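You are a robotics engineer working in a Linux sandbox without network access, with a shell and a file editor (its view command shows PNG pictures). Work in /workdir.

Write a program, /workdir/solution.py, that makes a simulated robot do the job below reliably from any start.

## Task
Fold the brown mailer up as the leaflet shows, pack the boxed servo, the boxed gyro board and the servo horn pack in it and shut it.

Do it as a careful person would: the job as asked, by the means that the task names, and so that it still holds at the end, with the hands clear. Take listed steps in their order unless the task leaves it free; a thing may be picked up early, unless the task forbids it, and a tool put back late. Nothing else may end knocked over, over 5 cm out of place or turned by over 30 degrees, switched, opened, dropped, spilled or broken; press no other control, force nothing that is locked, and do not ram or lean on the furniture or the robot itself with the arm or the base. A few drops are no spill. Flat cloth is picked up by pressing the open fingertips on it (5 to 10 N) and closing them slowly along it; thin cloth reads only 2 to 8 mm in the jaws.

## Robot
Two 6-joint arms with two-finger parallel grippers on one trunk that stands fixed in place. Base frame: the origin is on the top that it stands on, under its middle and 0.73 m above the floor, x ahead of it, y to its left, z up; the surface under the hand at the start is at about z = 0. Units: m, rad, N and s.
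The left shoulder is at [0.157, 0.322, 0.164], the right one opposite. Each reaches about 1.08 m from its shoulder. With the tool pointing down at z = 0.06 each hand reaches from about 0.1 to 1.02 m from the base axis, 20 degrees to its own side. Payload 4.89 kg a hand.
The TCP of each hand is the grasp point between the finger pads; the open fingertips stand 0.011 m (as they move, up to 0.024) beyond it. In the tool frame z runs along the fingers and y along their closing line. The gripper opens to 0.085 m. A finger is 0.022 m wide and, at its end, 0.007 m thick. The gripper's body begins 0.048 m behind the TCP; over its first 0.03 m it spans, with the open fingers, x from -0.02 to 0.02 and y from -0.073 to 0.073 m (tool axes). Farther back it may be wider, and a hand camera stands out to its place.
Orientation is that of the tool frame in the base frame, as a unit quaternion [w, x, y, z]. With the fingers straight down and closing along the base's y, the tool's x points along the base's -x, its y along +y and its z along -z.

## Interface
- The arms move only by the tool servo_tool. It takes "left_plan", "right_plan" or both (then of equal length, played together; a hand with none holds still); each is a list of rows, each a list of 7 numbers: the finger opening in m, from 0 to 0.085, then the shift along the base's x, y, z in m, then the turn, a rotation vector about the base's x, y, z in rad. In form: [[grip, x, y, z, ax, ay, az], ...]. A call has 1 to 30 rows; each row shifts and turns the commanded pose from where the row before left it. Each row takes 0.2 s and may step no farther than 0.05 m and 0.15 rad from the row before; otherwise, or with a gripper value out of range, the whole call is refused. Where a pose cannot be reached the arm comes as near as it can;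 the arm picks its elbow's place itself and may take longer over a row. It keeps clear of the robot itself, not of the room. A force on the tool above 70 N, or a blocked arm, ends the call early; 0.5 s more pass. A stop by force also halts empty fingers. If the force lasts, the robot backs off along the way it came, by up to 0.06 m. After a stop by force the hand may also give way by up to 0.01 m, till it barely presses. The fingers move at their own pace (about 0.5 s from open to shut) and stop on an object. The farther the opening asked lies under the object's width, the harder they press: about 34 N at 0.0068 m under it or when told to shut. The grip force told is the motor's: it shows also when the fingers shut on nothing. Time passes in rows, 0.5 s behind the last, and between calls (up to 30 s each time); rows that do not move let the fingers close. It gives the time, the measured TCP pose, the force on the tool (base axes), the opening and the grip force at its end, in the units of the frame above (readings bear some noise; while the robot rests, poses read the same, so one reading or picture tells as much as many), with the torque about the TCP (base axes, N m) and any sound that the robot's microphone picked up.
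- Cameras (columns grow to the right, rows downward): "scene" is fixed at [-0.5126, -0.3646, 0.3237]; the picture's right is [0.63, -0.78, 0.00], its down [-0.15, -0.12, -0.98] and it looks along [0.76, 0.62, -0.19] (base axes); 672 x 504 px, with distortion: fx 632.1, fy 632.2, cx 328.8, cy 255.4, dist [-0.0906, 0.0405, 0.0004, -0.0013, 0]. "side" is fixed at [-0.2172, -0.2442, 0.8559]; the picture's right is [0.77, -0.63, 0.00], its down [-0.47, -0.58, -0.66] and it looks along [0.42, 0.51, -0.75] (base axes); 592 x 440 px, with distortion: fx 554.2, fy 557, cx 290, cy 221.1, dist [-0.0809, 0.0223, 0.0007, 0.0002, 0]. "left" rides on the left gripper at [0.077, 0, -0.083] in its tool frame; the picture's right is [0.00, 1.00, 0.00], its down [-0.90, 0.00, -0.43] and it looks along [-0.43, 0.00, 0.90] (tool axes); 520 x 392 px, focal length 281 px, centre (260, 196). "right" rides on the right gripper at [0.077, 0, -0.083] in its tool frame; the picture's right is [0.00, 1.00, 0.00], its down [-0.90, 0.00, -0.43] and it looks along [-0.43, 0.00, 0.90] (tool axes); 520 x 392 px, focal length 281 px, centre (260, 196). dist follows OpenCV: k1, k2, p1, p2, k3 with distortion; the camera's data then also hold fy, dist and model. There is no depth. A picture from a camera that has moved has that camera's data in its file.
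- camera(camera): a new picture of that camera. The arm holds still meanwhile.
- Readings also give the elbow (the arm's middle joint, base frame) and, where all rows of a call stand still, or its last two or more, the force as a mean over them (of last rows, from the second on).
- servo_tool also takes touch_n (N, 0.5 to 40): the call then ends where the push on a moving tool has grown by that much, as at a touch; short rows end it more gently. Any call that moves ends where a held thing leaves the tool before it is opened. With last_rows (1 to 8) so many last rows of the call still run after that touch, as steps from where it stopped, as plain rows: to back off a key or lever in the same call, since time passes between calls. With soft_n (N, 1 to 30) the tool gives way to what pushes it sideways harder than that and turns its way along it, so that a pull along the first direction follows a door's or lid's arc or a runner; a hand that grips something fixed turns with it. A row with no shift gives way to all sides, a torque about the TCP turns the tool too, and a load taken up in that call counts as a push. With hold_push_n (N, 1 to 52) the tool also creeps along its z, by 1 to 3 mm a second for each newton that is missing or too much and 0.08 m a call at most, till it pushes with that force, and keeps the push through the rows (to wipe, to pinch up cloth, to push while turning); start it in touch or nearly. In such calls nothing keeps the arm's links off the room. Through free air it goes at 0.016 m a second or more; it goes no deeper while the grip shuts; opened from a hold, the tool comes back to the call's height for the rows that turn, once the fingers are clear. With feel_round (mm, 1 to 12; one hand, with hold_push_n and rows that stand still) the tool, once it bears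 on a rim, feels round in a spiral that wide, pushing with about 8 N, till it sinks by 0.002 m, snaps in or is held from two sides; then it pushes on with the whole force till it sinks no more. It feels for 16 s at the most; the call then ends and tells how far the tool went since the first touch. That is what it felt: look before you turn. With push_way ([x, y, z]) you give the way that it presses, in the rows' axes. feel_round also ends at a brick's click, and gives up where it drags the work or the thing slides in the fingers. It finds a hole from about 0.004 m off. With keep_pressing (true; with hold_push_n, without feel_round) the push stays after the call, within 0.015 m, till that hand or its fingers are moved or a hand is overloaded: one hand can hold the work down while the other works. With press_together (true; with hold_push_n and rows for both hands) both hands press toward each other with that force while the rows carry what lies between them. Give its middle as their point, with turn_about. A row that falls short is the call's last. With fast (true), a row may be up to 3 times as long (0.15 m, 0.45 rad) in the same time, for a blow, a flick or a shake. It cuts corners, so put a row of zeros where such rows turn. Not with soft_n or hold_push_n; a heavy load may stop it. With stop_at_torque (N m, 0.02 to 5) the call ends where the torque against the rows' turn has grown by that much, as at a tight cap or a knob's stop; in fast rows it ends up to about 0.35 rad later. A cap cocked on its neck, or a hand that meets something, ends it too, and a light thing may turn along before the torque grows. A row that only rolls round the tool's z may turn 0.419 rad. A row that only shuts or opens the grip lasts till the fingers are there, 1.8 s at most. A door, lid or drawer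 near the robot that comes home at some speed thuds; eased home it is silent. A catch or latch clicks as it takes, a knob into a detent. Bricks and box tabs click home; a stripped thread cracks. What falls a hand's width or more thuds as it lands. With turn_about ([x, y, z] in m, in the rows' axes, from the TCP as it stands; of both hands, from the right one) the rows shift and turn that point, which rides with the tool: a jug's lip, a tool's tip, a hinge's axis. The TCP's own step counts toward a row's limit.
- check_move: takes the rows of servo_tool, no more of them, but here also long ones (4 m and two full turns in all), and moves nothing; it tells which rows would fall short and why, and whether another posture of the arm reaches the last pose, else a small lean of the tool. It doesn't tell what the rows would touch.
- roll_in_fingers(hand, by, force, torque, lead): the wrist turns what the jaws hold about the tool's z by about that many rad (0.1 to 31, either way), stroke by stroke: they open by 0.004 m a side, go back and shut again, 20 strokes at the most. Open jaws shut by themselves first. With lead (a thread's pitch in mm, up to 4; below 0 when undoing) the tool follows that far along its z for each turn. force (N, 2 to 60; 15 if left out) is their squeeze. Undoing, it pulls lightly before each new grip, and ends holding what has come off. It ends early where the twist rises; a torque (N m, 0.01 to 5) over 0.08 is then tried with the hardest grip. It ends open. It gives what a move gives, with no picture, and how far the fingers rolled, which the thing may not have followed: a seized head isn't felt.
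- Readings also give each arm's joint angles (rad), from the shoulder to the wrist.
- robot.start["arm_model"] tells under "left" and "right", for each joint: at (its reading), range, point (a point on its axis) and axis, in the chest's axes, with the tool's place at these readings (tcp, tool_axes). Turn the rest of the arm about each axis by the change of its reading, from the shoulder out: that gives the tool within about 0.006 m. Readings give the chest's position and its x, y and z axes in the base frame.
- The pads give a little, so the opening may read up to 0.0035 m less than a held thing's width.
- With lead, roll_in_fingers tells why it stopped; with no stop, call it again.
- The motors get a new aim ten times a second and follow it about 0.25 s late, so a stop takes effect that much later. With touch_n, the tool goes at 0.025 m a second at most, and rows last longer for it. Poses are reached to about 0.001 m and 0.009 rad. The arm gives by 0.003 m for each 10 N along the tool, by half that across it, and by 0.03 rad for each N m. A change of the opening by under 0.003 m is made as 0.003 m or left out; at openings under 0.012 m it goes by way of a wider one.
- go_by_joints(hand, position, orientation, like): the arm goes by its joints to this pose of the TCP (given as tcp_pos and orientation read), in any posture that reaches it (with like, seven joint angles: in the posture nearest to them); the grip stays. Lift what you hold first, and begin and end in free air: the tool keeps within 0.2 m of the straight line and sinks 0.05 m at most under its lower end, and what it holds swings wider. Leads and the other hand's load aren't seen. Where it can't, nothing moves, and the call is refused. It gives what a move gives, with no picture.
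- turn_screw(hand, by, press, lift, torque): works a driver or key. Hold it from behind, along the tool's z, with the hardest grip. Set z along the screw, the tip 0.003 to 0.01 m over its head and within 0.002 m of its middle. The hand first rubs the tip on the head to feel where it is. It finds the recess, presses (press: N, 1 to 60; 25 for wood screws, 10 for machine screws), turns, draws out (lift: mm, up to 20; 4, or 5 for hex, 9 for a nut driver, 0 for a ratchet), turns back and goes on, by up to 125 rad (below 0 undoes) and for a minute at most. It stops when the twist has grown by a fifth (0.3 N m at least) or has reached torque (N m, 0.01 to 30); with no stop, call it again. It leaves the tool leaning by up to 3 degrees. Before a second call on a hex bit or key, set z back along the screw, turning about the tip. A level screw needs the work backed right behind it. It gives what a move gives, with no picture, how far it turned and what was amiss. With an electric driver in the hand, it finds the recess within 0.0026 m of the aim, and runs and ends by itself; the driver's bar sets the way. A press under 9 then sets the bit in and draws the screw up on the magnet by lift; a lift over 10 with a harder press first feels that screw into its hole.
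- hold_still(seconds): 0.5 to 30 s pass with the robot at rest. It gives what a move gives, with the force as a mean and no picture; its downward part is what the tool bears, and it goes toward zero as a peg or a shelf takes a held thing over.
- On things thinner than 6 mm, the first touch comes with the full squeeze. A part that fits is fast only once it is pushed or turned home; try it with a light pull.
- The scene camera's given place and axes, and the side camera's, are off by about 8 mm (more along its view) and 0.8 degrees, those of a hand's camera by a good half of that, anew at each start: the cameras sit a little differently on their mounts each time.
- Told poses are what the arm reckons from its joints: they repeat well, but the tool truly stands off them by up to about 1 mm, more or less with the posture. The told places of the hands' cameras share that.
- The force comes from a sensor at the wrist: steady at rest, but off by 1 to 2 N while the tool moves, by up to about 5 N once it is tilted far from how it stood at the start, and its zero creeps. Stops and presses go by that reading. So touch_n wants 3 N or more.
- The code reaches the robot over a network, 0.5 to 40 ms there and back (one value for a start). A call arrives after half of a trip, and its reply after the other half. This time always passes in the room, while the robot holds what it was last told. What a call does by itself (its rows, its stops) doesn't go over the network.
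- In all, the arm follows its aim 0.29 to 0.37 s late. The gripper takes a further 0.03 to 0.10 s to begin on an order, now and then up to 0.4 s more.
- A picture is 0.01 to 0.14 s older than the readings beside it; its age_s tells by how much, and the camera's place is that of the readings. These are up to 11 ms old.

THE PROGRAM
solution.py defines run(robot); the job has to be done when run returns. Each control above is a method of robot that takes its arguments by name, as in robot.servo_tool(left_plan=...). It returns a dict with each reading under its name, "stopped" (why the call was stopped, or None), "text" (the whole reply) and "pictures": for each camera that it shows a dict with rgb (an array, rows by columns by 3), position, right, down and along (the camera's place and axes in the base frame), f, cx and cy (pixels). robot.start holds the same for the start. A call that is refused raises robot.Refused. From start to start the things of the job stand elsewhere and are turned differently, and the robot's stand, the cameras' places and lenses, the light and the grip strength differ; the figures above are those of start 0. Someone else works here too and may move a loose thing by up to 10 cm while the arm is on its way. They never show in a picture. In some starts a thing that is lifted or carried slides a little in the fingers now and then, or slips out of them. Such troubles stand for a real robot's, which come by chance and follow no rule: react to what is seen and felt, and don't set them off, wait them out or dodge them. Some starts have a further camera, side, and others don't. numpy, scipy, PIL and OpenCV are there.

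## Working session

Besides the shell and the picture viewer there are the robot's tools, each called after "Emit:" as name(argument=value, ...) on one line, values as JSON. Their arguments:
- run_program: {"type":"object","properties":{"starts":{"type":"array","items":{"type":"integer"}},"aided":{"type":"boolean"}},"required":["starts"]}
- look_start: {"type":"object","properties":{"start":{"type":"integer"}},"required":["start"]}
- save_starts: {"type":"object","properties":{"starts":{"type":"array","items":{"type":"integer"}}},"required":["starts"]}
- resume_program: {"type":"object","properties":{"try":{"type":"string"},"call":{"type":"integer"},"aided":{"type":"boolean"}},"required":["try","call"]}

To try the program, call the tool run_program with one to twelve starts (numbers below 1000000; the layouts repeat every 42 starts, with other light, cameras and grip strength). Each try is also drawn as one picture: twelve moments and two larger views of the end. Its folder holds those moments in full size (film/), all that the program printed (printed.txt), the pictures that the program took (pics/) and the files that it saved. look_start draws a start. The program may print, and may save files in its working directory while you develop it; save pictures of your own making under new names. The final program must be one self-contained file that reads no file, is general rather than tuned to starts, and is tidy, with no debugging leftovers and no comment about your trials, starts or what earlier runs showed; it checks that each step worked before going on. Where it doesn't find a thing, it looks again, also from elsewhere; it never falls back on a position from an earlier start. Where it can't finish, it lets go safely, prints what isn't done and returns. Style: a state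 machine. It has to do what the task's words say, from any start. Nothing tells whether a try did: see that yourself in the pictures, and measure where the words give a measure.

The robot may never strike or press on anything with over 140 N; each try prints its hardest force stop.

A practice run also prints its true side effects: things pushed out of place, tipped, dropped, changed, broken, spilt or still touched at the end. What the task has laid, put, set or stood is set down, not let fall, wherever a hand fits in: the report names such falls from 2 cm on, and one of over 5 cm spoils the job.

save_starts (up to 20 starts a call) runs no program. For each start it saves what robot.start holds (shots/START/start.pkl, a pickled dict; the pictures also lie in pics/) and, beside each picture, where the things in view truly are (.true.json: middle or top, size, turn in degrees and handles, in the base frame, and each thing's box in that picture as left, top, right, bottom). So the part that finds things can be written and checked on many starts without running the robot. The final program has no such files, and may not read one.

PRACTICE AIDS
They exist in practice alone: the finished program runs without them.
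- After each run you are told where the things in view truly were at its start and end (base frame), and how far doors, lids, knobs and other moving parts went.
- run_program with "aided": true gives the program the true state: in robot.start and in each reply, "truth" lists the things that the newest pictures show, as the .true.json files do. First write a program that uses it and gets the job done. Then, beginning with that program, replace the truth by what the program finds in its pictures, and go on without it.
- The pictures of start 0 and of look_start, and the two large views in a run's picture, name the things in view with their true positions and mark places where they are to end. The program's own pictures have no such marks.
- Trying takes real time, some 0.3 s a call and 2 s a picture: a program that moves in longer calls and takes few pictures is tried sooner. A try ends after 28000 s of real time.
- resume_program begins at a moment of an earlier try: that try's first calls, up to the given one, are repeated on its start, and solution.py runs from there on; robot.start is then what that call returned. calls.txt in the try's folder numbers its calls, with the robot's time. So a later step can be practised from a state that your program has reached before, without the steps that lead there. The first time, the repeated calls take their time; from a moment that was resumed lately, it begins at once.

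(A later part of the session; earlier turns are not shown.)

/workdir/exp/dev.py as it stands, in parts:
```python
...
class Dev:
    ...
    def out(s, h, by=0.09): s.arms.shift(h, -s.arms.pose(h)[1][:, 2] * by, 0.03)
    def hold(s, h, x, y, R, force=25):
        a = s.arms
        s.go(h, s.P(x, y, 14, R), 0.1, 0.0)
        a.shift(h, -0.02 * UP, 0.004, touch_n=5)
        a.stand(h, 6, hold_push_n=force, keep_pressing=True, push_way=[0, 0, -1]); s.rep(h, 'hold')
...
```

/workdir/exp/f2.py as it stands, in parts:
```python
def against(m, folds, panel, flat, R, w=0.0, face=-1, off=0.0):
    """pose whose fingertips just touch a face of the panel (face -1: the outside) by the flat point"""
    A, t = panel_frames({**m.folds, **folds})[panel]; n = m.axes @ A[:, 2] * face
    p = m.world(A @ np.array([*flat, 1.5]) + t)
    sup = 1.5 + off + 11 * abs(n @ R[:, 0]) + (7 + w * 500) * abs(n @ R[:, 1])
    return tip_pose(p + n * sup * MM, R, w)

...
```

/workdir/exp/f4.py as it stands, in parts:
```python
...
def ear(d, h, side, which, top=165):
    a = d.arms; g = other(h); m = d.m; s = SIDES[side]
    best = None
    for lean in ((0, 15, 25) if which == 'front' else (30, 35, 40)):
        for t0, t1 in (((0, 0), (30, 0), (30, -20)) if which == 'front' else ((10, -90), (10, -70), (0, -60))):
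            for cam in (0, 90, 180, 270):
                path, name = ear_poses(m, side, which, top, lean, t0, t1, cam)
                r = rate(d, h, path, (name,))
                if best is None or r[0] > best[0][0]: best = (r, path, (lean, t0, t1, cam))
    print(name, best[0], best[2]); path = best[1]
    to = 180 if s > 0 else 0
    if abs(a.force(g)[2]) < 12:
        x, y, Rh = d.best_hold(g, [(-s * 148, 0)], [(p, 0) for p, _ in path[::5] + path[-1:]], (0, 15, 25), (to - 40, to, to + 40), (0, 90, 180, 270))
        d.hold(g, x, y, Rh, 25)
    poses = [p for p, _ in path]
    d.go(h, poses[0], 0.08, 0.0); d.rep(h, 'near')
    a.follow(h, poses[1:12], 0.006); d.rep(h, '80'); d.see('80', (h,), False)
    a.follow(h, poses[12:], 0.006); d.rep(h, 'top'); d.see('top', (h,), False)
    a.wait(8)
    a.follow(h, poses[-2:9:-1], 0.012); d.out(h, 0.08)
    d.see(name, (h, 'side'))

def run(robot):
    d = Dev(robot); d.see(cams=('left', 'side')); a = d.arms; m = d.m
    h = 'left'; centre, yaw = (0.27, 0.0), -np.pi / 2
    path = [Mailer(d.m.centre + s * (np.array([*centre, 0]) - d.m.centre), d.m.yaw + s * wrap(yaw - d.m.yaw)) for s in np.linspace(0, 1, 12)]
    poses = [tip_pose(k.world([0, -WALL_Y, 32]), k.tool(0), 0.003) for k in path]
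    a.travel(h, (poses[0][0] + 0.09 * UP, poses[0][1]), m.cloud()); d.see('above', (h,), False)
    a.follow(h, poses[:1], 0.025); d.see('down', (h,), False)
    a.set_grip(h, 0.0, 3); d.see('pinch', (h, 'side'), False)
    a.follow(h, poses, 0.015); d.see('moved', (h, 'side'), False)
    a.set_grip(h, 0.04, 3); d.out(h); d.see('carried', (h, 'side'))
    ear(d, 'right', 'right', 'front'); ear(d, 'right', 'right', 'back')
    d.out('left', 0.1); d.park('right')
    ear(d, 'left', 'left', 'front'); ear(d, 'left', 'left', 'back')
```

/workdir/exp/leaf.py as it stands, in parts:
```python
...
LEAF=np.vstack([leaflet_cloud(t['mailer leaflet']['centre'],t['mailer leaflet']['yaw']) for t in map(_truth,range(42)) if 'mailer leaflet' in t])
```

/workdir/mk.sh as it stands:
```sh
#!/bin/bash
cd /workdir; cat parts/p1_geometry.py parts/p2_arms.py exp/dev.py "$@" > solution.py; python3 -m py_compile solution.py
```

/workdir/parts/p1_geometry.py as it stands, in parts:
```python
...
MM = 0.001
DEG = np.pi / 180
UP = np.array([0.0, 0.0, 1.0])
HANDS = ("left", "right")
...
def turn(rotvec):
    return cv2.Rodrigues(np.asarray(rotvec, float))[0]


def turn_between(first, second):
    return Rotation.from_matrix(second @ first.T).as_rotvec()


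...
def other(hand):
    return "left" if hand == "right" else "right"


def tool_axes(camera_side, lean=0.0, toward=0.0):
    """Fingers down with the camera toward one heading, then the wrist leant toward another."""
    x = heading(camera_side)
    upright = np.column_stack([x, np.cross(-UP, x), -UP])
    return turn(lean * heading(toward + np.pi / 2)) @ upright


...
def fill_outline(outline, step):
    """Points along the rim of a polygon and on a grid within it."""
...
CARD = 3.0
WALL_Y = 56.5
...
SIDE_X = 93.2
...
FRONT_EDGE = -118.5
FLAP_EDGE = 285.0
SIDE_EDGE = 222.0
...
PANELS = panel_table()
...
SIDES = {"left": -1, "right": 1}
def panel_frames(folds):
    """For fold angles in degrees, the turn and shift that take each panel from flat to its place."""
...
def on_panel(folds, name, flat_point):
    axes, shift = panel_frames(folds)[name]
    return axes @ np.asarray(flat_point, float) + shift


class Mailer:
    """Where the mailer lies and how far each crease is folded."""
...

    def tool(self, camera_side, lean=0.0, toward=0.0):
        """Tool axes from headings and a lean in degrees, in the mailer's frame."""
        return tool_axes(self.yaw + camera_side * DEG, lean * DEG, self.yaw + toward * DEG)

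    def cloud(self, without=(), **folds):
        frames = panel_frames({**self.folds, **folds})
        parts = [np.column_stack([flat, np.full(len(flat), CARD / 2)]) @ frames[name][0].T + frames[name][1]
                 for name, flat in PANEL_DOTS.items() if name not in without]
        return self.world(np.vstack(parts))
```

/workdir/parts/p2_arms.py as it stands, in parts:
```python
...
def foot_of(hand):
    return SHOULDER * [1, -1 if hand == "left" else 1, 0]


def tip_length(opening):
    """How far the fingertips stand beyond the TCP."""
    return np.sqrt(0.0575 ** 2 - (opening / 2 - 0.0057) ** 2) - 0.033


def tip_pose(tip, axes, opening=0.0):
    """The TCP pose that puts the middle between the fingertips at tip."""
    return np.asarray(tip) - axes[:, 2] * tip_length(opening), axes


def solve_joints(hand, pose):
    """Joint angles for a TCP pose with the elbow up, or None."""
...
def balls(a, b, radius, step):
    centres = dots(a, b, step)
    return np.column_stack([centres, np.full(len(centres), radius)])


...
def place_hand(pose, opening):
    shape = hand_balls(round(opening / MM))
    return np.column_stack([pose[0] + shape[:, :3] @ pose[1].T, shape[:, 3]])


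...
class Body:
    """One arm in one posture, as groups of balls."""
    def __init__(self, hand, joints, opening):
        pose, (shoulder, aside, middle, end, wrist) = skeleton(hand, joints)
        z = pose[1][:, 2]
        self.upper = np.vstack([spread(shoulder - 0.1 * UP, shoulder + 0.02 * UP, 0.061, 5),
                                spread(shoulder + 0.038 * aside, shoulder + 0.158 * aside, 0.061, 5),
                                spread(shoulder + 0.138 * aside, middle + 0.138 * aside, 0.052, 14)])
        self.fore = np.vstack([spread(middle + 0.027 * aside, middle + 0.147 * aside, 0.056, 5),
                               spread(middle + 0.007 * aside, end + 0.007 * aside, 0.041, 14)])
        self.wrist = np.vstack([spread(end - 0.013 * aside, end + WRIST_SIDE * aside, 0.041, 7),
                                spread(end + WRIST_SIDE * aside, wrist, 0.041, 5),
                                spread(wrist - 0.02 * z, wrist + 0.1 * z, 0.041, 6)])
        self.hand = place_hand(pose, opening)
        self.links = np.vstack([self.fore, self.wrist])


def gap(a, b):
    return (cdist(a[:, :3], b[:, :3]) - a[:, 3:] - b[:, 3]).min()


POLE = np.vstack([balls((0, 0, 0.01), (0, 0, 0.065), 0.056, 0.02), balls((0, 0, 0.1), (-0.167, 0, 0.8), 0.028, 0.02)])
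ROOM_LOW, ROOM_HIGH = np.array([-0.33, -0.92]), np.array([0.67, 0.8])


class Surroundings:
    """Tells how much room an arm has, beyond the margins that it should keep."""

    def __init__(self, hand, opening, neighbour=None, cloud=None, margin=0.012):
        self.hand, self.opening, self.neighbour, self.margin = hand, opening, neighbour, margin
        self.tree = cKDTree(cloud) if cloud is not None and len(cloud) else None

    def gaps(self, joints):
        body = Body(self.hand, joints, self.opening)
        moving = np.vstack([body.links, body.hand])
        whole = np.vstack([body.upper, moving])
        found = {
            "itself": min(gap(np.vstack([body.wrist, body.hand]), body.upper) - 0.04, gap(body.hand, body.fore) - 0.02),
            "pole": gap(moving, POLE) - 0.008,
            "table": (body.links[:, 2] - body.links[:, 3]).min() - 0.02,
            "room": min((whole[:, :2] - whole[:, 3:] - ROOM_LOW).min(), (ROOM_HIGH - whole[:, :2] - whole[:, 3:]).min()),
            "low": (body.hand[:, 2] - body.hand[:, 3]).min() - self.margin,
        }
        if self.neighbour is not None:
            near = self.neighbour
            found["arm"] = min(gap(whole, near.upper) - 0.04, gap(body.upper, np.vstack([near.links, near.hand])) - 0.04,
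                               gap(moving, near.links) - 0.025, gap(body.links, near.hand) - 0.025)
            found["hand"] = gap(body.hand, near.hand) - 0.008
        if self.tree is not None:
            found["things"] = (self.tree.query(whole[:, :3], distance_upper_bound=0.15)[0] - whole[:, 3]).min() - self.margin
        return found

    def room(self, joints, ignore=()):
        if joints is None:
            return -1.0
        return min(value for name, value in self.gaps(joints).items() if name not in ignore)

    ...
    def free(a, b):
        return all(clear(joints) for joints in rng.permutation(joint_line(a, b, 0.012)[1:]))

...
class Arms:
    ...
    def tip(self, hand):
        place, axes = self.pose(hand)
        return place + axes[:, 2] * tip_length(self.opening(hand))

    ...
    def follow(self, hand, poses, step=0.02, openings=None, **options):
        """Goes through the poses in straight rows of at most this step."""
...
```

View /workdir/v/a.png

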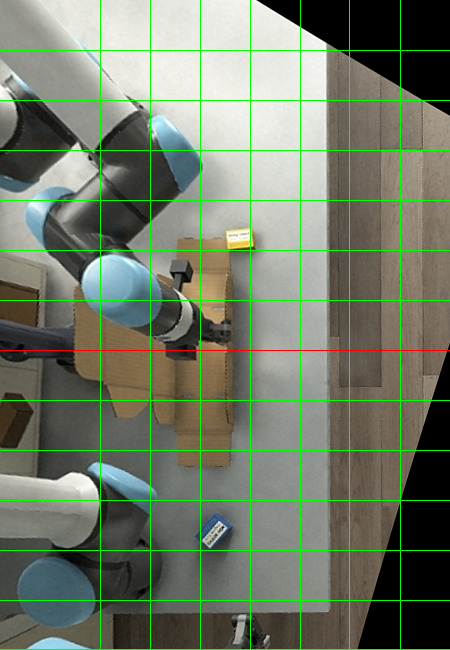

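```bash
cd /workdir; python3 - <<'E'
s=open('exp/f4.py').read()
s=s.replace("centre, yaw = (0.27, 0.0), -np.pi / 2","centre, yaw = (0.25, 0.0), -135 * DEG")
s=s[:s.index("    ear(d, 'right', 'right', 'front')")]+"    d.out('left', 0.05); ear(d, 'left', 'left', 'front'); ear(d, 'left', 'left', 'back')\n"
s=s.replace("[(-s * 148, 0)]","[(-s * 148, 0), (-s * 125, -20)]").replace("(to - 40, to, to + 40)","(to - 80, to - 40, to, to + 40, to + 80)")
open('exp/f4.py','w').write(s)
E
./mk.sh exp/f1.py exp/f2.py exp/f4.py
```

```text
(no output)
```

Emit:
resume_program(try="runs/021_start23", call=92, aided=true)

```text
start 23: the program ran to its end; ended at 337 s after 45 calls; force stops 0; side effects: pk mailer right side is still touched; picture: runs/024_start23/film.png
truly, at the start (base frame, m): brown mailer middle [0.271, -0.088, 0.002], turned 123.0 degrees; boxed servo middle [0.241, -0.355, 0.01], turned -131.0 degrees; brown mailer inside top [0.267, -0.09, 0.003], turned 123.0 degrees; boxed gyro board middle [0.056, 0.094, 0.009], turned 40.0 degrees; servo horn pack middle [0.261, 0.208, 0.009], turned -30.0 degrees; brown mailer front wall middle [0.344, -0.04, 0.002], turned to 0.0 degrees (shut 90.0, open 0.0); brown mailer left front ear middle [0.406, -0.137, 0.002], turned to -0.0 degrees (shut 90.0, open 0.0); brown mailer right front ear middle [0.28, 0.055, 0.002], turned to -0.0 degrees (shut 90.0, open 0.0); brown mailer left inner wall middle [0.377, -0.251, 0.002], turned to 0.0 degrees (shut 90.0, open 0.0); brown mailer left wall top middle [0.358, -0.222, 0.002], turned to 0.0 degrees (shut 90.0, open 0.0)
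truly, at the end (base frame, m): brown mailer middle [0.235, 0.004, 0.002], turned -131.0 degrees; boxed servo middle [0.241, -0.355, 0.01], turned -131.0 degrees; brown mailer inside top [0.238, 0.002, 0.003], turned -131.0 degrees; boxed gyro board middle [0.024, 0.075, 0.009], turned 4.0 degrees; servo horn pack middle [0.258, 0.224, 0.009], turned -16.0 degrees; brown mailer right outer wall middle [0.154, -0.09, 0.001], turned to -0.1 degrees (shut 90.0, open 0.0); brown mailer right wall top middle [0.131, -0.117, 0.001], turned to 1.2 degrees (shut 90.0, open 0.0); brown mailer right inner wall middle [0.108, -0.143, 0.002], turned to -0.0 degrees (shut 90.0, open 0.0); brown mailer right front ear middle [0.111, -0.04, 0.03], turned to -0.9 degrees (shut 90.0, open 0.0); brown mailer right back ear middle [0.215, -0.13, 0.027], turned to -1.1 degrees (shut 90.0, open 0.0); brown mailer left lid wing middle [0.393, 0.007, 0.103], turned to 0.1 degrees (shut 90.0, open 0.0); brown mailer left back ear middle [0.329, 0.035, 0.04], turned to 101.4 degrees (shut 90.0, open 0.0); brown mailer left wall top middle [0.34, 0.125, 0.002], turned to -0.1 degrees (shut 90.0, open 0.0); brown mailer left inner wall middle [0.362, 0.151, 0.002], turned to -0.0 degrees (shut 90.0, open 0.0); brown mailer left outer wall middle [0.317, 0.099, 0.002], turned to 0.1 degrees (shut 90.0, open 0.0); brown mailer left front ear middle [0.262, 0.097, 0.037], turned to 94.8 degrees (shut 90.0, open 0.0)
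truly, parts that move: brown mailer front wall turns from 90 (shut) to 0 (open) degrees: 0 at the start, 0 to 90 on the way, 74.6 at the end; brown mailer left front ear turns from 90 (shut) to 0 (open) degrees: -0 at the start, -1 to 159.8 on the way, 94.8 at the end; brown mailer right front ear turns from 90 (shut) to 0 (open) degrees: -0 at the start, -1 to -0 on the way, -0.9 at the end; brown mailer left inner wall turns from 90 (shut) to 0 (open) degrees: 0 at the start, 0 to 0 on the way, -0 at the end; brown mailer left wall top turns from 90 (shut) to 0 (open) degrees: 0 at the start, -0.1 to 0 on the way, -0.1 at the end; brown mailer right lid wing turns from 90 (shut) to 0 (open) degrees: 0.1 at the start, 0.1 to 0.1 on the way, 0.1 at the end; brown mailer right back ear turns from 90 (shut) to 0 (open) degrees: -1.2 at the start, -1.2 to -1.1 on the way, -1.1 at the end; brown mailer right inner wall turns from 90 (shut) to 0 (open) degrees: -0 at the start, -0 to -0 on the way, -0 at the end
ight front ear': -1.0, 'left front ear': -1.0, 'back': 79.1, 'right back ear': -1.2}
SEE down ([0.301, 0.14, 0.002], -180.0) 0 {'front': 83.4, 'right front ear': -1.0, 'left front ear': -1.0, 'back': 79.1, 'right back ear': -1.2, 'left back ear': -1.2}
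SEE pinch ([0.301, 0.139, 0.002], 180.0) 0 {'front': 89.7, 'right front ear': -1.0, 'left front ear': -1.0, 'back': 77.3, 'right back ear': -1.2, 'left back ear': -1.2}
SEE moved ([0.25, 0.0, 0.002], -135.0) 0 {'front': 90.0, 'right front ear': -1.0, 'left front ear': -1.0, 'back': 74.9, 'right back ear': -1.2, 'left back ear': -1.2}
SEE carried ([0.25, 0.001, 0.002], -135.0) 0 {'front': 83.6, 'right front ear': -1.0, 'left front ear': -1.0, 'back': 74.8, 'flap': 1.4, 'right back ear': -1.2}
left front ear (0.011290408658501722, 'things') (25, 30, -20, 90)
holder right [0.02, 148, 0, 0, -80, 0]
  hold r tip [147.9  -0.4   2.1] F [ 7.   1.3 25.5] Fo [ 0.6 -0.1 -0.4] w 0.0 t 279.4 
  near l tip [-127.8  -84.1   20. ] F [ 0.5 -0.6  0.4] Fo [ 6.2  0.9 25.2] w 0.0 t 288.0 
  80 l tip [-105.9  -22.9   27.1] F [-0.5 -1.6  0. ] Fo [ 5.2  1.  24.9] w 0.0 t 293.1 
SEE 80 ([0.251, 0.0, 0.003], -135.0) 1 {'left front ear': 79.2, 'right top': 1.1, 'right front ear': -1.0, 'right back ear': -1.2, 'left back ear': -1.2, 'front': 88.5}
  top l tip [-57.2 -35.8  26.3] F [-0.4  0.4  0.7] Fo [ 4.9  1.1 25.1] w 0.0 t 296.2 
SEE top ([0.251, 0.001, 0.002], -135.0) 0 {'left front ear': 159.8, 'right top': 1.1, 'right front ear': -1.0, 'right back ear': -1.2, 'front': 74.6, 'left back ear': -1.2, 'back': 74.8}
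SEE left front ear ([0.251, 0.001, 0.002], -135.0) 0 {'right top': 1.2, 'right front ear': -1.0, 'right back ear': -1.2, 'left front ear': 94.9}
left back ear (0.004717547749704927, 'things') (35, 0, -60, 0)
  near l tip [-139.3   87.5   28.8] F [-27.3  11.6  25.4] Fo [14.7 -3.7 25.2] w 0.0 t 315.2 
  80 l tip [-99.4  22.8  20.6] F [-2.4  0.6  0.2] Fo [ 8.1 -1.7 25.7] w 0.0 t 319.7 
SEE 80 ([0.235, 0.004, 0.003], -131.0) 1 {'left back ear': 73.2, 'right outer': 1.1, 'right top': 1.1, 'right back ear': -1.2, 'right front ear': -1.0, 'left front ear': 94.8}
  top l tip [-54.4  42.8  27.7] F [-0.8 -1.8  0.3] Fo [ 7.9 -1.6 25.6] w 0.0 t 324.4 
SEE top ([0.235, 0.004, 0.002], -131.0) 0 {'left back ear': 170.1, 'right top': 1.2, 'back': 56.1, 'right back ear': -1.1, 'left front ear': 94.8}
SEE left back ear ([0.235, 0.004, 0.002], -131.0) 0 {'right top': 1.2, 'right back ear': -1.1, 'left back ear': 101.4, 'left front ear': 94.8}
```

```bash
cd /workdir; cat > exp/s1.py <<'E'
# search for hand orientations for the back ear that keep clear of the mailer
import sys; from solution import *
rng=np.random.default_rng(int(sys.argv[1]))
def dense(folds,names,step=5):
    fr=panel_frames(folds); out=[]
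    for n in names:
        f=DD[n]; out.append((np.column_stack([f,np.full(len(f),1.5)])@fr[n][0].T+fr[n][1])*MM)
    return np.vstack(out)
DD={n:fill_outline(p[3],4.0) for n,p in PANELS.items()}
name='right back ear'; M0=Mailer((0,0),0)
TH=[0,20,45,70,100,130,160]
T={}
for back in (80,92):
  for th in TH:
    f={'front':87,'back':back,name:th}
    T[back,th]=(cKDTree(dense(f,['front','right front ear','back','lid','flap','right wing'])),cKDTree(dense(f,[name])),f)
def score(p):
    l0,t0,c0,l1,t1,c1=p; worst=9
    for (back,th),(tree,own,f) in T.items():
        u=th/160; R=turn(np.array([(back-90)*DEG,0,0]))@M0.tool(c0+u*(c1-c0),l0+u*(l1-l0),t0+u*(t1-t0))
        pose=against(M0,f,name,(128,56.5+20),R)
        B=place_hand(pose,0); s=(pose[0]+R[:,2]*0.024-B[:,:3])@R[:,2]
        g=(tree.query(B[:,:3])[0]-B[:,3]-0.0015); far=s>0.022
        g2=(own.query(B[far,:3])[0]-B[far,3]-0.0015).min()+0.012
        worst=min(worst,g[far].min(),g2,(B[far,2]-B[far,3]).min()-0.003)
        if worst<-0.002: break
    return worst
res=[]
for l in (35,45,55,65):
  for t in (-45,-30,-15,0):
    for c in range(0,360,30): res.append((round(score((l,t,c,l,t,c))*1000,1),l,t,c))
print('fixed',sorted(res)[::-1][:10])
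res=[]
for l0 in (35,45,55):
 for l1 in (30,45):
  for t0 in (-10,5):
   for t1 in (-90,-60,-35):
    for c in range(0,360,45):
      for k in (0,1): res.append((round(score((l0,t0,c,l1,t1,c+k*(t1-t0)))*1000,1),l0,t0,c,l1,t1,c+k*(t1-t0)))
for c in range(0,360,45): print(c,sorted([r for r in res if r[3]==c])[::-1][:4])
E
./mk.sh exp/f1.py exp/f2.py exp/f4.py; time python3 exp/s1.py 0
```

```text
fixed [(9.0, 55, -30, 240), (8.6, 55, -15, 90), (7.4, 45, -30, 270), (7.3, 55, -15, 240), (7.3, 55, -15, 60), (5.0, 45, -45, 270), (3.3, 45, -15, 60), (2.9, 45, -15, 330), (2.8, 35, -30, 300), (2.2, 35, -45, 270)]
0 [(10.0, 45, 5, 0, 30, -60, -65), (9.3, 45, 5, 0, 30, -90, -95), (8.0, 35, 5, 0, 30, -60, -65), (8.0, 35, 5, 0, 30, -90, -95)]
45 [(7.4, 45, 5, 45, 45, -35, 45), (5.1, 45, -10, 45, 45, -35, 45), (5.0, 55, -10, 45, 45, -35, 45), (0.7, 55, -10, 45, 30, -35, 45)]
90 [(11.0, 55, 5, 90, 45, -35, 50), (8.6, 45, 5, 90, 45, -35, 50), (3.3, 55, -10, 90, 45, -35, 65), (3.3, 45, 5, 90, 45, -90, 90)]
135 [(0.8, 45, 5, 135, 30, -90, 40), (0.5, 55, 5, 135, 30, -90, 40), (0.3, 55, 5, 135, 45, -60, 70), (0.3, 45, 5, 135, 45, -60, 70)]
180 [(3.8, 55, 5, 180, 45, -35, 140), (2.8, 45, 5, 180, 45, -35, 140), (-1.3, 45, 5, 180, 45, -90, 85), (-2.4, 45, 5, 180, 30, -35, 140)]
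225 [(7.4, 55, 5, 225, 45, -35, 225), (7.4, 45, 5, 225, 45, -35, 225), (5.1, 45, -10, 225, 45, -35, 225), (5.0, 55, -10, 225, 45, -35, 225)]
270 [(12.8, 55, -10, 270, 45, -35, 245), (12.8, 55, -10, 270, 30, -60, 270), (12.8, 55, -10, 270, 30, -90, 270), (11.0, 55, 5, 270, 45, -35, 230)]
315 [(15.9, 45, 5, 315, 30, -60, 250), (14.6, 45, -10, 315, 30, -60, 265), (13.2, 55, 5, 315, 30, -60, 250), (12.3, 35, -10, 315, 30, -60, 265)]
real	0m9.694s
user	0m8.992s
sys	0m0.185s
```

```bash
cd /workdir; cat > parts/p3_strokes.py <<'E'


# ---------------------------------------------------------------- strokes, in the mailer's own frame

WALKING_GAP = 0.05
FINGER_WIDTH, FINGER_THICK = 0.022, 0.007
PINCH_OPEN = 0.03


class Stroke:
    """A way for one hand: named parts, each a list of (pose, opening, folds reached there)."""

    def __init__(self, folds, touches, **notes):
        self.folds, self.touches, self.notes = folds, touches, notes
        self.parts = {}

    def add(self, part, pose, opening=0.0, folds=None):
        self.parts.setdefault(part, []).append((pose, opening, {**self.folds, **(folds or {})}))

    def come(self, pose, opening, *offsets):
        """The approach: from the first offset (mm) through the others to the pose."""
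        for offset in (*offsets, (0, 0, 0)):
            self.add("come", (pose[0] + np.multiply(offset, MM), pose[1]), opening)

    def leave(self, key, *offsets):
        pose, opening, folds = key
        for offset in offsets:
            self.add("leave", (pose[0] + np.multiply(offset, MM), pose[1]), opening, folds)

    def samples(self, spacing=0.03):
        """Keys that lie about this far apart, with the ends of all parts."""
        kept = []
        for keys in self.parts.values():
            for key in keys:
                far = not kept or np.linalg.norm(key[0][0] - kept[-1][0][0]) + 0.15 * np.linalg.norm(
                    turn_between(key[0][1], kept[-1][0][1])) > spacing
                if far or key is keys[-1]:
                    kept.append(key)
        return kept


def tool(camera_side, lean=0.0, toward=0.0, sx=1, sy=1):
    """Tool axes from degrees, mirrored in X or Y where sx or sy is negative."""
    return np.diag([sx, sy, 1]) @ tool_axes(camera_side * DEG, lean * DEG, toward * DEG) @ np.diag([1, sx * sy, 1])


def between(first, last, share):
    return np.add(first, share * np.subtract(last, first))


def steps(first, last, step):
    return np.linspace(first, last, int(abs(last - first) / step) + 2)


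def touch_pose(folds, panel, flat, axes, opening=0.0, off=0.0):
    """The pose in which the fingertips' nearest corner or edge lies on a panel's outer face."""
    frame, shift = panel_frames(folds)[panel]
    into = frame[:, 2]
    sizes = np.array([FINGER_WIDTH / 2, FINGER_THICK + opening / 2])
    corner = axes[:, :2] @ (sizes * np.clip(into @ axes[:, :2] / 0.15, -1, 1))
    return tip_pose((frame @ [*flat, -off] + shift) * MM - corner, axes, opening)


def edge_pose(contact, inward, upright, finger, engaged, pitch, roll=0.0, yaw=0.0):
    """The pose in which one finger's side bears on a card's edge, some mm above its tip."""
    along = np.cross(UP, inward)
    tilt = turn(UP * yaw * DEG) @ turn(inward * roll * DEG) @ turn(-along * pitch * DEG)
    offset = finger * (WALKING_GAP + FINGER_THICK) / 2 * along + FINGER_WIDTH / 2 * inward + engaged * MM * UP
    return tip_pose(contact - tilt @ offset, tilt @ upright, WALKING_GAP)


# The two fingers take turns to bear on the edge and lift it, while the free one reaches lower:
# (finger, mm of it below the edge, height of the edge, pitch, roll, yaw), and the rows to get there.
WALK = [((1, 3, 3, 0, 0, -3), 0), ((1, 3, 11.5, 0, 8, -3), 4), ((1, 3, 11.5, 0, 8, 0), 2), ((-1, 11, 11.5, 0, 8, 0), 0),
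        ((-1, 11, 11.5, 0, 8, 3), 2), ((-1, 11, 20, 0, -8, 3), 6), ((-1, 11, 20, 0, -8, 0), 2), ((1, 19, 20, 0, -8, 0), 0),
        ((1, 19, 20, 0, -8, -3), 2), ((1, 19, 21, 0, 0, -3), 3), ((1, 19, 21, 0, 0, 0), 2), ((1, 19, 30, 25, 0, 0), 6)]


def raising(folds, panel, touches, reach, top, camera, pitch, aside=0.0, radii=None):
    """Lifts a flat panel by the edge that lies reach mm from its crease and folds it to an angle."""
    _, crease, way, _ = PANELS[panel]
    outward = np.array([*way, 0.0])
    along = np.cross(UP, -outward)
    hinge = np.array([*crease, 0.0]) + aside * along
    bearing = np.arctan2(way[1], way[0])
    upright = tool_axes(bearing + camera * DEG)
    stroke = Stroke(folds, touches, inward=-outward)

    def on_edge(finger, engaged, high, *tilts):
        spot = hinge + np.sqrt(reach ** 2 - (high - CARD) ** 2) * outward + high * UP
        return edge_pose(spot * MM + finger * (WALKING_GAP + FINGER_THICK) / 2 * along, -outward, upright,
                         finger, engaged, *tilts)

    first = on_edge(*WALK[0][0])
    stroke.add("felt", first, WALKING_GAP)
    stroke.parts = {"come": [], **stroke.parts}
    stroke.come((first[0] + (9 * outward + 8 * UP) * MM, first[1]), WALKING_GAP, 70 * UP)
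    for (before, _), (after, rows) in zip(WALK, WALK[1:]):
        for row in range(rows):
            stroke.add("walk", on_edge(*between(before, after, (row + 1) / rows)), WALKING_GAP)
    for angle in steps(np.arcsin(27 / reach) / DEG, top, 5)[1:]:
        lean = np.interp(angle, [35, 65], [25, pitch])
        if angle + lean < 90:
            pose = on_edge(0, 19, CARD + (reach - 1.5) * np.sin(angle * DEG), lean)
        else:
            radius = np.interp(angle, *radii) if radii else reach - 17
            pose = touch_pose({**folds, panel: angle}, panel, (hinge + radius * outward)[:2],
                              turn(-along * lean * DEG) @ upright, WALKING_GAP)
        stroke.add("fold", pose, WALKING_GAP, {panel: angle})
    for key in stroke.parts["fold"][-2::-1]:
        if key[2][panel] > sprung_back(top) - 8:
            stroke.add("back", *key)
    last = stroke.parts["back"][-1]
    stroke.leave((last[0], last[1], {panel: sprung_back(top)}), 15 * outward, 20 * outward + 60 * UP)
    return stroke


def sprung_back(angle):
    """The angle at which a crease rests after it was held at this one."""
    return 0.64 * angle - 7


def front_strokes(folds):
    touches = ("front", "left front ear", "right front ear")
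    return [raising(folds, "front", touches, -FRONT_EDGE - WALL_Y, 160, camera, pitch)
            for pitch in (0, 25) for camera in (0, 180)]


def back_strokes(folds):
    radii = ([95, 130], [211, 125])
    return [raising(folds, "back", ("lid", "flap"), FLAP_EDGE - WALL_Y, 160, camera, pitch, radii=radii)
            for pitch in (25, 5) for camera in (0, 180)]


def lift_strokes(folds, side):
    touches = (side + " inner", side + " top", side + " outer")
    return [raising(folds, side + " outer", touches, SIDE_EDGE - SIDE_X, 80, camera, pitch)
            for pitch in (10,) for camera in (0, 180)]


def sweeping(folds, panel, flat, top, axes_at, come, leave):
    """Pushes an upright panel round its crease with the shut fingertips."""
    stroke = Stroke(folds, (panel,))
    start = folds.get(panel, 0.0)
    stroke.come(touch_pose(folds, panel, flat, axes_at(start / top), off=9), 0.0, *come)
    for angle in steps(start, top, 8):
        stroke.add("fold", touch_pose({**folds, panel: angle}, panel, flat, axes_at(angle / top)), 0.0, {panel: angle})
    for key in stroke.parts["fold"][-2::-1]:
        if key[2][panel] > sprung_back(top) - 10:
            stroke.add("back", *key)
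    last = stroke.parts["back"][-1]
    stroke.leave((last[0], 0.0, {panel: sprung_back(top)}), *leave)
    return stroke


def back_ear_strokes(folds, side):
    s = SIDES[side]
    wall = turn([(folds["back"] - 90) * DEG, 0, 0])
    styles = [((315, 45, 5), (250, 30, -60)), ((270, 55, -10), (270, 30, -60)), ((270, 55, -10), (245, 45, -35)),
              ((0, 45, 5), (-65, 30, -60)), ((90, 55, 5), (50, 45, -35))]
    return [sweeping(folds, side + " back ear", (s * 126, WALL_Y + 18), 160,
                     lambda share: wall @ tool(*between(first, last, share), s),
                     [(s * 60, 0, 25), (s * 30, 0, 0)], [(s * 20, -5, 5), (s * 50, -10, 50)])
            for first, last in styles]


def front_ear_strokes(folds, side):
    s = SIDES[side]
    styles = [((270, 15, -30), (270, 15, 20)), ((90, 15, -30), (90, 15, 20)), ((315, 10, -30), (300, 10, 20)),
              ((225, 10, -30), (240, 10, 20))]
    return [sweeping(folds, side + " front ear", (s * 126, -WALL_Y - 18), 160,
                     lambda share: tool(*between(first, last, share), s),
                     [(s * 10, -5, 70), (0, -5, 0)], [(s * 10, 0, 5), (s * 20, 0, 70)])
            for first, last in styles]


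def roll_strokes(folds, side):
    """One finger rolls the inner wall over the ears while the other backs the outer wall."""
    s = SIDES[side]
    names = [f"{side} {name}" for name in ("outer", "top", "inner")]
    strokes = []
    for camera, lean in ((270, 8), (270, 22)):
        axes = tool(camera, lean, 270)
        stroke = Stroke(folds, (*names, side + " front ear", side + " back ear"))

        def pose_at(angles, opening, finger_edge):
            state = {**folds, **dict(zip(names, angles))}
            spot = on_panel(state, names[2], (s * 205, -4, 0))
            if sum(angles) < 90:
                spot[0] = on_panel(state, names[2], (s * SIDE_EDGE, 0, 0))[0]
            return tip_pose(spot * MM + [s * (opening / 2 + finger_edge), 0, 0], axes, opening), opening, state

        start = [folds.get(name, 0.0) for name in names]
        first = pose_at(start, WALKING_GAP, FINGER_THICK)
        stroke.come((first[0][0] + [s * 0.015, 0, -0.004], axes), WALKING_GAP, (s * 10, 0, 70))
        for before, after, count in ((start, (88, 8, 8), 6), ((88, 8, 8), (90, 70, 20), 8)):
            for row in range(count):
                stroke.add("fold", *pose_at(between(before, after, (row + 1) / count), WALKING_GAP, FINGER_THICK))
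        for angles in ((90, 80, 25), (90, 90, 30), (90, 90, 42), (90, 90, 52), (90, 90, 61), (90, 90, 69),
                       (90, 90, 76), (90, 90, 83), (90, 90, 88)):
            spot = on_panel({**folds, **dict(zip(names, angles))}, names[2], (s * 205, 0, 0))
            stroke.add("shut", *pose_at(angles, (SIDE_X + 2 - s * spot[0]) * MM, 0.0))
        last = stroke.parts["shut"][-1]
        stroke.leave((last[0], PINCH_OPEN, last[2]), -90 * axes[:, 2])
        strokes.append(stroke)
    return strokes


def pressing(folds, spot, touches, axes):
    """Holds the mailer down with the shut fingertips."""
    stroke = Stroke(folds, touches, kind="press")
    pose = tip_pose(np.multiply(spot, MM), axes)
    stroke.come((pose[0] + 0.012 * UP, axes), 0.0, -80 * axes[:, 2])
    stroke.add("hold", (pose[0] + 0.002 * UP, axes))
    return stroke


def pinching(folds, x, lean, camera):
    """Holds the mailer by its front wall."""
    stroke = Stroke(folds, ("front",), kind="pinch")
    axes = tool(camera, lean, 0)
    pose = tip_pose(np.array([x, -WALL_Y, 36]) * MM, axes, CARD * MM)
    stroke.come(pose, PINCH_OPEN, -70 * axes[:, 2])
    stroke.add("hold", pose, CARD * MM)
    return stroke


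def base_holds(folds):
    return [pressing(folds, (x, 35, CARD), ("base",), tool(toward + camera, lean, toward))
            for lean in (20, 35) for x in (0, 45, -45) for toward in (90, 45, 135) for camera in (0, 90, 270, 180)]


def side_holds(folds):
    return [pressing(folds, (s * 148, -22, CARD), (side + " outer",), tool(toward + camera, lean, toward, s))
            for lean in (30, 42) for side, s in SIDES.items() for toward in (20, -20, 50) for camera in (0, 90, 270)]


def front_holds(folds, side):
    """Holds that leave this side free."""
    s = SIDES[side]
    return [pinching(folds, -s * x, -s * lean, camera)
            for x, lean in ((50, 15), (45, 28), (55, 0)) for camera in (90 + 90 * s, 90 - 90 * s)]
E
cat > parts/p4_fit.py <<'E'


# ---------------------------------------------------------------- fitting strokes to the arms

def postures(hand, stroke, mailer):
    """The arm along a stroke as (joints, opening, folds), or None where it can't follow."""
    found = []
    for pose, opening, folds in stroke.samples():
        joints = solve_joints(hand, mailer.place(pose))
        if joints is None or (found and np.abs(joints - found[-1][0]).max() > 0.9):
            return None
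        found.append((joints, opening, folds))
    return found


def upstanding(cloud):
    return cloud[cloud[:, 2] > 0.008]


def stroke_room(hand, stroke, mailer, things, least):
    """The smallest room of the arm along a stroke, and its bodies; the room is -1 if under least."""
    chain = postures(hand, stroke, mailer)
    if chain is None:
        return -1.0, None
    room, bodies = np.inf, []
    for joints, opening, folds in chain:
        body = Body(hand, joints, opening)
        card = cKDTree(upstanding(mailer.cloud(**folds)).tolist() or [[9, 9, 9]])
        room = min(room, *body.gaps().values(), clearance(things, body.whole) - 0.012, clearance(card, body.links) - 0.012)
        if room < least:
            return -1.0, None
        bodies.append((body, folds))
    return room, bodies


def hold_room(hand, hold, mailer, things, worker, least):
    """The smallest room of a holding arm while the other one goes through its bodies."""
    chain = postures(hand, hold, mailer)
    if chain is None:
        return -1.0
    room = np.inf
    for joints, opening, _ in chain:
        body = Body(hand, joints, opening)
        room = min(room, *body.gaps().values(), clearance(things, body.whole) - 0.012)
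    for neighbour, folds in worker:
        if room < least:
            return -1.0
        card = cKDTree(upstanding(mailer.cloud(hold.touches, **folds)).tolist() or [[9, 9, 9]])
        room = min(room, *body.gaps_to(neighbour).values(), clearance(card, body.links) - 0.012,
                   clearance(card, body.hand) + 0.004)
    return room
E
python3 - <<'E'
s=open('/workdir/parts/p2_arms.py').read()
old=s[s.index("        self.links = np.vstack([self.fore, self.wrist])"):s.index("    def room(self, joints, ignore=()):")]
new='''        self.links = np.vstack([self.fore, self.wrist])
        self.moving = np.vstack([self.links, self.hand])
        self.whole = np.vstack([self.upper, self.moving])

    def gaps(self):
        """The room to itself, the pole, the table and the walls, beyond the margins to keep."""
        flat, radii = self.whole[:, :2], self.whole[:, 3:]
        return {
            "itself": min(gap(np.vstack([self.wrist, self.hand]), self.upper) - 0.04, gap(self.hand, self.fore) - 0.02),
            "pole": gap(self.moving, POLE) - 0.008,
            "table": (self.links[:, 2] - self.links[:, 3]).min() - 0.02,
            "room": min((flat - radii - ROOM_LOW).min(), (ROOM_HIGH - flat - radii).min()),
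        }

    def gaps_to(self, near):
        return {
            "arm": min(gap(self.whole, near.upper) - 0.04, gap(self.upper, near.moving) - 0.04,
                       gap(self.moving, near.links) - 0.025, gap(self.links, near.hand) - 0.025),
            "hand": gap(self.hand, near.hand) - 0.008,
        }


def gap(a, b):
    return (cdist(a[:, :3], b[:, :3]) - a[:, 3:] - b[:, 3]).min()


def clearance(tree, shape):
    """The room between balls and a tree of points."""
    return min(1.0, (tree.query(shape[:, :3], distance_upper_bound=0.15)[0] - shape[:, 3]).min())


POLE = np.vstack([balls((0, 0, 0.01), (0, 0, 0.065), 0.056, 0.02), balls((0, 0, 0.1), (-0.167, 0, 0.8), 0.028, 0.02)])
ROOM_LOW, ROOM_HIGH = np.array([-0.33, -0.92]), np.array([0.67, 0.8])


class Surroundings:
    """Tells how much room a travelling arm has, beyond the margins that it should keep."""

    def __init__(self, hand, opening, neighbour, cloud, margin):
        self.hand, self.opening, self.neighbour, self.margin = hand, opening, neighbour, margin
        self.tree = cKDTree(cloud)

    def gaps(self, joints):
        body = Body(self.hand, joints, self.opening)
        return {**body.gaps(), **body.gaps_to(self.neighbour),
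                "low": (body.hand[:, 2] - body.hand[:, 3]).min() - self.margin,
                "things": clearance(self.tree, body.whole) - self.margin}

'''
s=s.replace(old,new)
open('/workdir/parts/p2_arms.py','w').write(s)
s=open('/workdir/parts/p1_geometry.py').read()
s=s.replace('''    def tool(self, camera_side''','''    def place(self, pose):
        """A pose of the mailer's own frame, in the base frame."""
        axes = self.axes
        return self.centre + axes @ pose[0], axes @ pose[1]

    def tool(self, camera_side''')
open('/workdir/parts/p1_geometry.py','w').write(s)
E
cat > mk.sh <<'E'
#!/bin/bash
cd /workdir; cat parts/p1_geometry.py parts/p2_arms.py parts/p3_strokes.py parts/p4_fit.py exp/dev.py "$@" > solution.py; python3 -m py_compile solution.py
E
cat exp/leaf.py
cat > exp/chk.py <<'E'
# hand-against-mailer clearance of every stroke variant
from solution import *
DD={n:fill_outline(p[3],4.0) for n,p in PANELS.items()}
def dense(folds,names):
    fr=panel_frames(folds)
    return np.vstack([(np.column_stack([DD[n],np.full(len(DD[n]),1.5)])@fr[n][0].T+fr[n][1])*MM for n in names])
def check(st):
    w=(9,);w2=(9,)
    for part,keys in st.parts.items():
        for i,(pose,op,f) in enumerate(keys):
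            B=place_hand(pose,op); s=(pose[0]+pose[1][:,2]*tip_length(op)-B[:,:3])@pose[1][:,2]
            for n in PANELS:
                c=dense(f,[n])
                if c[:,2].max()<0.006: continue
                g=cKDTree(c).query(B[:,:3])[0]-B[:,3]-0.0015
                if n in st.touches: w2=min(w2,(round(g[s>0.03].min()*1000,1),n,part,i))
                else: w=min(w,(round(g.min()*1000,1),n,part,i))
    return w,w2
def show(name,sts):
    for i,st in enumerate(sts): print(name,i,len(st.samples()),*check(st))
if __name__=='__main__':
    show('front',front_strokes({}))
    f={'front':88}; show('back',back_strokes(f))
    f['back']=85; show('back ear',back_ear_strokes(f,'right')); f['right back ear']=95
    show('front ear',front_ear_strokes(f,'right')); f['right front ear']=95
    show('lift',lift_strokes(f,'right')); f.update({'right outer':42,'right top':2,'right inner':2})
    show('roll',roll_strokes(f,'right'))
E
./mk.sh; PYTHONPATH=$PYTHONPATH:exp python3 exp/chk.py
```

```text
from common import truth as _truth
def leaflet_cloud(c,yaw):
    A=turn(yaw*DEG*UP); P=[]
    for x in np.linspace(-0.21,0.21,15):
        for s in np.linspace(0,1,11): P.append([x,-0.0965+0.135*s,0.265*s])
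    for x in (-0.21,0.21):
        for s in np.linspace(0,1,8): P.append([x,0.0965-0.058*s,0.265*s])
    return np.array(P)@A.T+[c[0],c[1],0]
LEAF=np.vstack([leaflet_cloud(t['mailer leaflet']['centre'],t['mailer leaflet']['yaw']) for t in map(_truth,range(42)) if 'mailer leaflet' in t])
front 0 16 (9,) (9,)
front 1 16 (9,) (9,)
front 2 14 (9,) (9,)
front 3 14 (9,) (9,)
back 0 29 (-3.3, 'front', 'fold', 30) (9,)
back 1 29 (-3.3, 'front', 'fold', 30) (9,)
back 2 29 (-2.4, 'front', 'fold', 30) (7.4, 'flap', 'back', 10)
back 3 29 (-2.4, 'front', 'fold', 30) (7.4, 'flap', 'back', 10)
back ear 0 15 (9,) (3.7, 'right back ear', 'fold', 0)
back ear 1 14 (9,) (5.4, 'right back ear', 'fold', 0)
back ear 2 13 (9,) (5.4, 'right back ear', 'fold', 0)
back ear 3 16 (9,) (-0.2, 'right back ear', 'fold', 0)
back ear 4 15 (9,) (5.8, 'right back ear', 'fold', 0)
front ear 0 11 (7.0, 'right back ear', 'back', 5) (-0.9, 'right front ear', 'back', 8)
front ear 1 11 (-18.1, 'right wing', 'back', 1) (-0.9, 'right front ear', 'back', 8)
front ear 2 11 (6.0, 'front', 'back', 5) (-4.9, 'right front ear', 'back', 4)
front ear 3 11 (5.4, 'front', 'fold', 21) (-4.9, 'right front ear', 'fold', 6)
lift 0 18 (9,) (9,)
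lift 1 18 (9,) (9,)
roll 0 11 (9,) (-0.6, 'right outer', 'shut', 4)
roll 1 11 (9,) (-0.5, 'right outer', 'shut', 4)
```

```bash
cd /workdir; python3 - <<'E'
s=open('parts/p3_strokes.py').read()
s=s.replace("radii = ([95, 130], [211, 125])","radii = ([90, 125], [211, 108])").replace('FLAP_EDGE - WALL_Y, 160, camera','FLAP_EDGE - WALL_Y, 151, camera')
s=s.replace("""    styles = [((270, 15, -30), (270, 15, 20)), ((90, 15, -30), (90, 15, 20)), ((315, 10, -30), (300, 10, 20)),
              ((225, 10, -30), (240, 10, 20))]""","""    styles = [((270, 15, -30), (270, 15, 20)), ((90, 25, -30), (75, 28, -20)), ((315, 15, -40), (300, 15, 10)),
              ((240, 15, -40), (240, 15, 10))]""")
open('parts/p3_strokes.py','w').write(s)
E
./mk.sh; PYTHONPATH=$PYTHONPATH:exp python3 exp/chk.py | grep -v "(9,) (9,)"
cat > exp/st.py <<'E'
import sys,time,pickle; from solution import *
exec(open('/workdir/exp/leaf.py').read())
BLEAF=np.array([(x,y,z) for x in(-0.1,) for y in np.arange(-0.5,0.35,0.03) for z in (0,0.03,0.06)]+[(-0.1-z*0.5,y,z) for y in np.arange(-0.5,0.35,0.03) for z in np.arange(0,0.27,0.03)])
WORLDS={'A':(cKDTree(LEAF),0.66),'B':(cKDTree(BLEAF),0.365),'AB':(cKDTree(np.vstack([LEAF,BLEAF])),0.365),'23':(cKDTree(BLEAF),0.45)}
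def best(hand,strokes,m,T,least):
    out=[]
    for i,st in enumerate(strokes):
        r,b=stroke_room(hand,st,m,T,least)
        if b: out.append((r,i,b))
    return sorted(out,key=lambda v:-min(v[0],0.02))
def try_group(hand,ops,holds,m,T,least):
    """all ops by this hand under one hold"""
    opts=[]
    for strokes in ops:
        o=best(hand,strokes,m,T,least)
        if not o: return None
        opts.append(o)
    top=None
    for j,h in enumerate(holds):
        tot=9; pick=[]
        for o in opts:
            rr=max((min(r,hold_room(other(hand),h,m,T,b,least)),i) for r,i,b in o[:3])
            tot=min(tot,rr[0]); pick.append(rr[1])
            if tot<least: break
        if tot>=least and (top is None or tot>top[0]): top=(tot,j,pick)
        if top and top[0]>0.02: break
    return top
def lies_ok(m,world,spots):
    T,xmax=WORLDS[world]; c=m.cloud()
    if T.query(c)[0].min()<0.02: return False
    up=upstanding(c)
    if len(up) and gap(np.column_stack([up,np.zeros(len(up))]),POLE)<0.02: return False
    for h in HANDS:
        if len(up) and np.linalg.norm(up[:,:2]-foot_of(h)[:2],axis=1).min()<0.1: return False
    p=m.world([[*s,0] for s in spots]+[[x,y,0] for x in(-93,93) for y in(-57,57)])
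    return p[:,0].max()<xmax and p[:,0].min()>-0.04
def search(world,folds,ops,holds,spots,xs,ys,yaws,least=0.004):
    res=[]
    for x in xs:
        for y in ys:
            for yaw in yaws:
                m=Mailer((x,y),yaw*DEG,folds)
                if not lies_ok(m,world,spots): continue
                for hand in HANDS:
                    t=try_group(hand,ops,holds,m,WORLDS[world][0],least)
                    if t: res.append((round(t[0]*1000),round(x,2),round(y,2),yaw,hand,t[1],t[2]))
    return sorted(res)[::-1]
def side_ops(side):
    f={'front':90,'back':85}; a=back_ear_strokes(f,side); f={**f,side+' back ear':95}; b=front_ear_strokes(f,side)
    f={**f,side+' front ear':95}; c=lift_strokes(f,side); f={**f,side+' outer':42}; return [a,b,c,roll_strokes(f,side)]
if __name__=='__main__':
    world,what=sys.argv[1:3]; t=time.time()
    xs=np.arange(0.12,0.43 if world=='A' else 0.33,0.04); ys=np.arange(-0.4,0.33,0.05) ; yaws=range(0,360,20)
    if what=='back': r=search(world,{'front':88},[back_strokes({'front':88})],side_holds({'front':88}),[(-40,310),(40,310),(148,0),(-148,0)],xs,ys,yaws)
    else:
        s=SIDES[what]; r=search(world,{'front':90,'back':85},side_ops(what),front_holds({'front':90,'back':85},what),[(s*245,-40),(s*245,40)],xs,ys,yaws)
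    print(world,what,len(r),time.time()-t)
    for v in r[:25]: print(v)
    pickle.dump(r,open(f'/tmp/st_{world}_{what}.pkl','wb'))
E
export OMP_NUM_THREADS=1 OPENBLAS_NUM_THREADS=1; (timeout 550 python3 exp/st.py AB back > /tmp/o1 2>&1 &  timeout 550 python3 exp/st.py AB left > /tmp/o2 2>&1; wait); cat /tmp/o1 /tmp/o2
```

```text
back 2 27 (9,) (3.2, 'flap', 'back', 10)
back 3 27 (9,) (3.2, 'flap', 'back', 10)
back ear 0 15 (9,) (3.7, 'right back ear', 'fold', 0)
back ear 1 14 (9,) (5.4, 'right back ear', 'fold', 0)
back ear 2 13 (9,) (5.4, 'right back ear', 'fold', 0)
back ear 3 16 (9,) (-0.2, 'right back ear', 'fold', 0)
back ear 4 15 (9,) (5.8, 'right back ear', 'fold', 0)
front ear 0 11 (7.0, 'right back ear', 'back', 5) (-0.9, 'right front ear', 'back', 8)
front ear 1 11 (-5.6, 'front', 'fold', 21) (-7.1, 'right front ear', 'fold', 21)
front ear 2 11 (3.7, 'front', 'back', 5) (-3.4, 'right front ear', 'back', 5)
front ear 3 11 (4.2, 'front', 'fold', 21) (-1.1, 'right front ear', 'fold', 8)
roll 0 11 (9,) (-0.6, 'right outer', 'shut', 4)
roll 1 11 (9,) (-0.5, 'right outer', 'shut', 4)
AB back 2 13.012747049331665
(6, 0.2, -0.25, 0, 'left', 19, [2])
(4, 0.16, -0.25, 0, 'left', 1, [2])
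AB left 6 49.17744541168213
(17, 0.28, -0.3, 100, 'right', 0, [2, 1, 1, 1])
(8, 0.24, 0.25, 80, 'right', 0, [2, 1, 1, 1])
(6, 0.28, -0.2, 280, 'left', 4, [2, 3, 1, 0])
(6, 0.2, -0.15, 260, 'left', 4, [2, 2, 1, 0])
(6, 0.12, -0.1, 240, 'left', 4, [2, 3, 1, 0])
(6, 0.12, -0.15, 240, 'left', 4, [2, 1, 1, 0])
```

```bash
cd /workdir; export OMP_NUM_THREADS=1 OPENBLAS_NUM_THREADS=1; ( (timeout 550 python3 exp/st.py 23 back; timeout 500 python3 exp/st.py A back ) > /tmp/o1 2>&1 &  timeout 550 python3 exp/st.py 23 left > /tmp/o2 2>&1; wait); cat /tmp/o1 /tmp/o2
```

```text
23 back 140 401.2071280479431
(30, 0.2, 0.2, 320, 'left', 27, [3])
(30, 0.2, 0.15, 320, 'left', 27, [2])
(30, 0.2, 0.1, 320, 'left', 27, [2])
(30, 0.2, 0.1, 220, 'right', 18, [1])
(30, 0.2, 0.1, 200, 'right', 18, [1])
(30, 0.2, 0.05, 320, 'left', 27, [2])
(30, 0.2, -0.05, 220, 'right', 18, [2])
(30, 0.2, -0.1, 340, 'left', 27, [1])
(30, 0.2, -0.1, 320, 'left', 27, [1])
(30, 0.2, -0.1, 220, 'right', 18, [2])
(30, 0.2, -0.15, 220, 'right', 18, [2])
(30, 0.2, -0.2, 220, 'right', 18, [3])
(30, 0.16, 0.15, 300, 'left', 27, [2])
(30, 0.16, 0.1, 300, 'left', 27, [2])
(30, 0.16, 0.05, 320, 'left', 27, [1])
(30, 0.16, 0.05, 300, 'left', 27, [1])
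(30, 0.16, -0.0, 300, 'left', 27, [1])
(30, 0.16, -0.0, 240, 'right', 18, [1])
(30, 0.16, -0.05, 240, 'right', 18, [1])
(30, 0.16, -0.05, 220, 'right', 18, [1])
(30, 0.16, -0.1, 240, 'right', 18, [2])
(30, 0.16, -0.1, 220, 'right', 18, [2])
(30, 0.16, -0.15, 240, 'right', 18, [2])
(30, 0.12, 0.15, 300, 'left', 27, [2])
(30, 0.12, 0.15, 280, 'left', 27, [2])
A back 7 59.92778730392456
(25, 0.16, -0.25, 0, 'left', 18, [0])
(24, 0.12, -0.1, 220, 'left', 30, [1])
(17, 0.2, -0.25, 0, 'left', 18, [2])
(17, 0.12, -0.2, 340, 'left', 21, [2])
(17, 0.12, -0.25, 340, 'left', 21, [0])
(16, 0.12, -0.15, 340, 'left', 21, [2])
(13, 0.16, -0.2, 240, 'right', 0, [3])
23 left 96 308.1791081428528
(20, 0.32, 0.3, 100, 'right', 0, [3, 2, 1, 1])
(20, 0.32, 0.3, 80, 'right', 0, [2, 2, 1, 1])
(20, 0.32, 0.25, 100, 'right', 0, [3, 2, 1, 1])
(20, 0.32, 0.25, 80, 'right', 0, [2, 2, 1, 1])
(20, 0.32, 0.2, 100, 'right', 0, [4, 2, 1, 1])
(20, 0.32, 0.2, 80, 'right', 0, [3, 2, 1, 1])
(20, 0.32, 0.1, 100, 'right', 0, [2, 2, 1, 1])
(20, 0.32, -0.0, 260, 'left', 0, [3, 0, 1, 1])
(20, 0.32, -0.05, 260, 'left', 0, [2, 3, 1, 1])
(20, 0.32, -0.1, 260, 'left', 0, [2, 2, 1, 1])
(20, 0.32, -0.15, 280, 'left', 0, [2, 2, 1, 0])
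(20, 0.32, -0.25, 100, 'right', 0, [2, 1, 1, 1])
(20, 0.32, -0.3, 100, 'right', 0, [2, 1, 1, 1])
(20, 0.32, -0.35, 100, 'right', 0, [2, 1, 1, 1])
(20, 0.32, -0.4, 80, 'right', 0, [2, 1, 1, 1])
(20, 0.28, 0.3, 100, 'right', 0, [2, 2, 1, 1])
(20, 0.28, 0.25, 100, 'right', 0, [3, 2, 1, 1])
(20, 0.28, 0.25, 80, 'right', 0, [3, 2, 1, 1])
(20, 0.28, 0.2, 100, 'right', 0, [3, 2, 1, 1])
(20, 0.28, 0.2, 80, 'right', 0, [3, 2, 1, 1])
(20, 0.28, -0.0, 240, 'left', 0, [2, 3, 1, 1])
(20, 0.28, -0.05, 260, 'left', 0, [3, 3, 1, 1])
(20, 0.28, -0.05, 240, 'left', 0, [2, 3, 1, 1])
(20, 0.28, -0.1, 240, 'left', 0, [2, 3, 1, 1])
(20, 0.28, -0.15, 120, 'right', 0, [2, 1, 1, 1])
```

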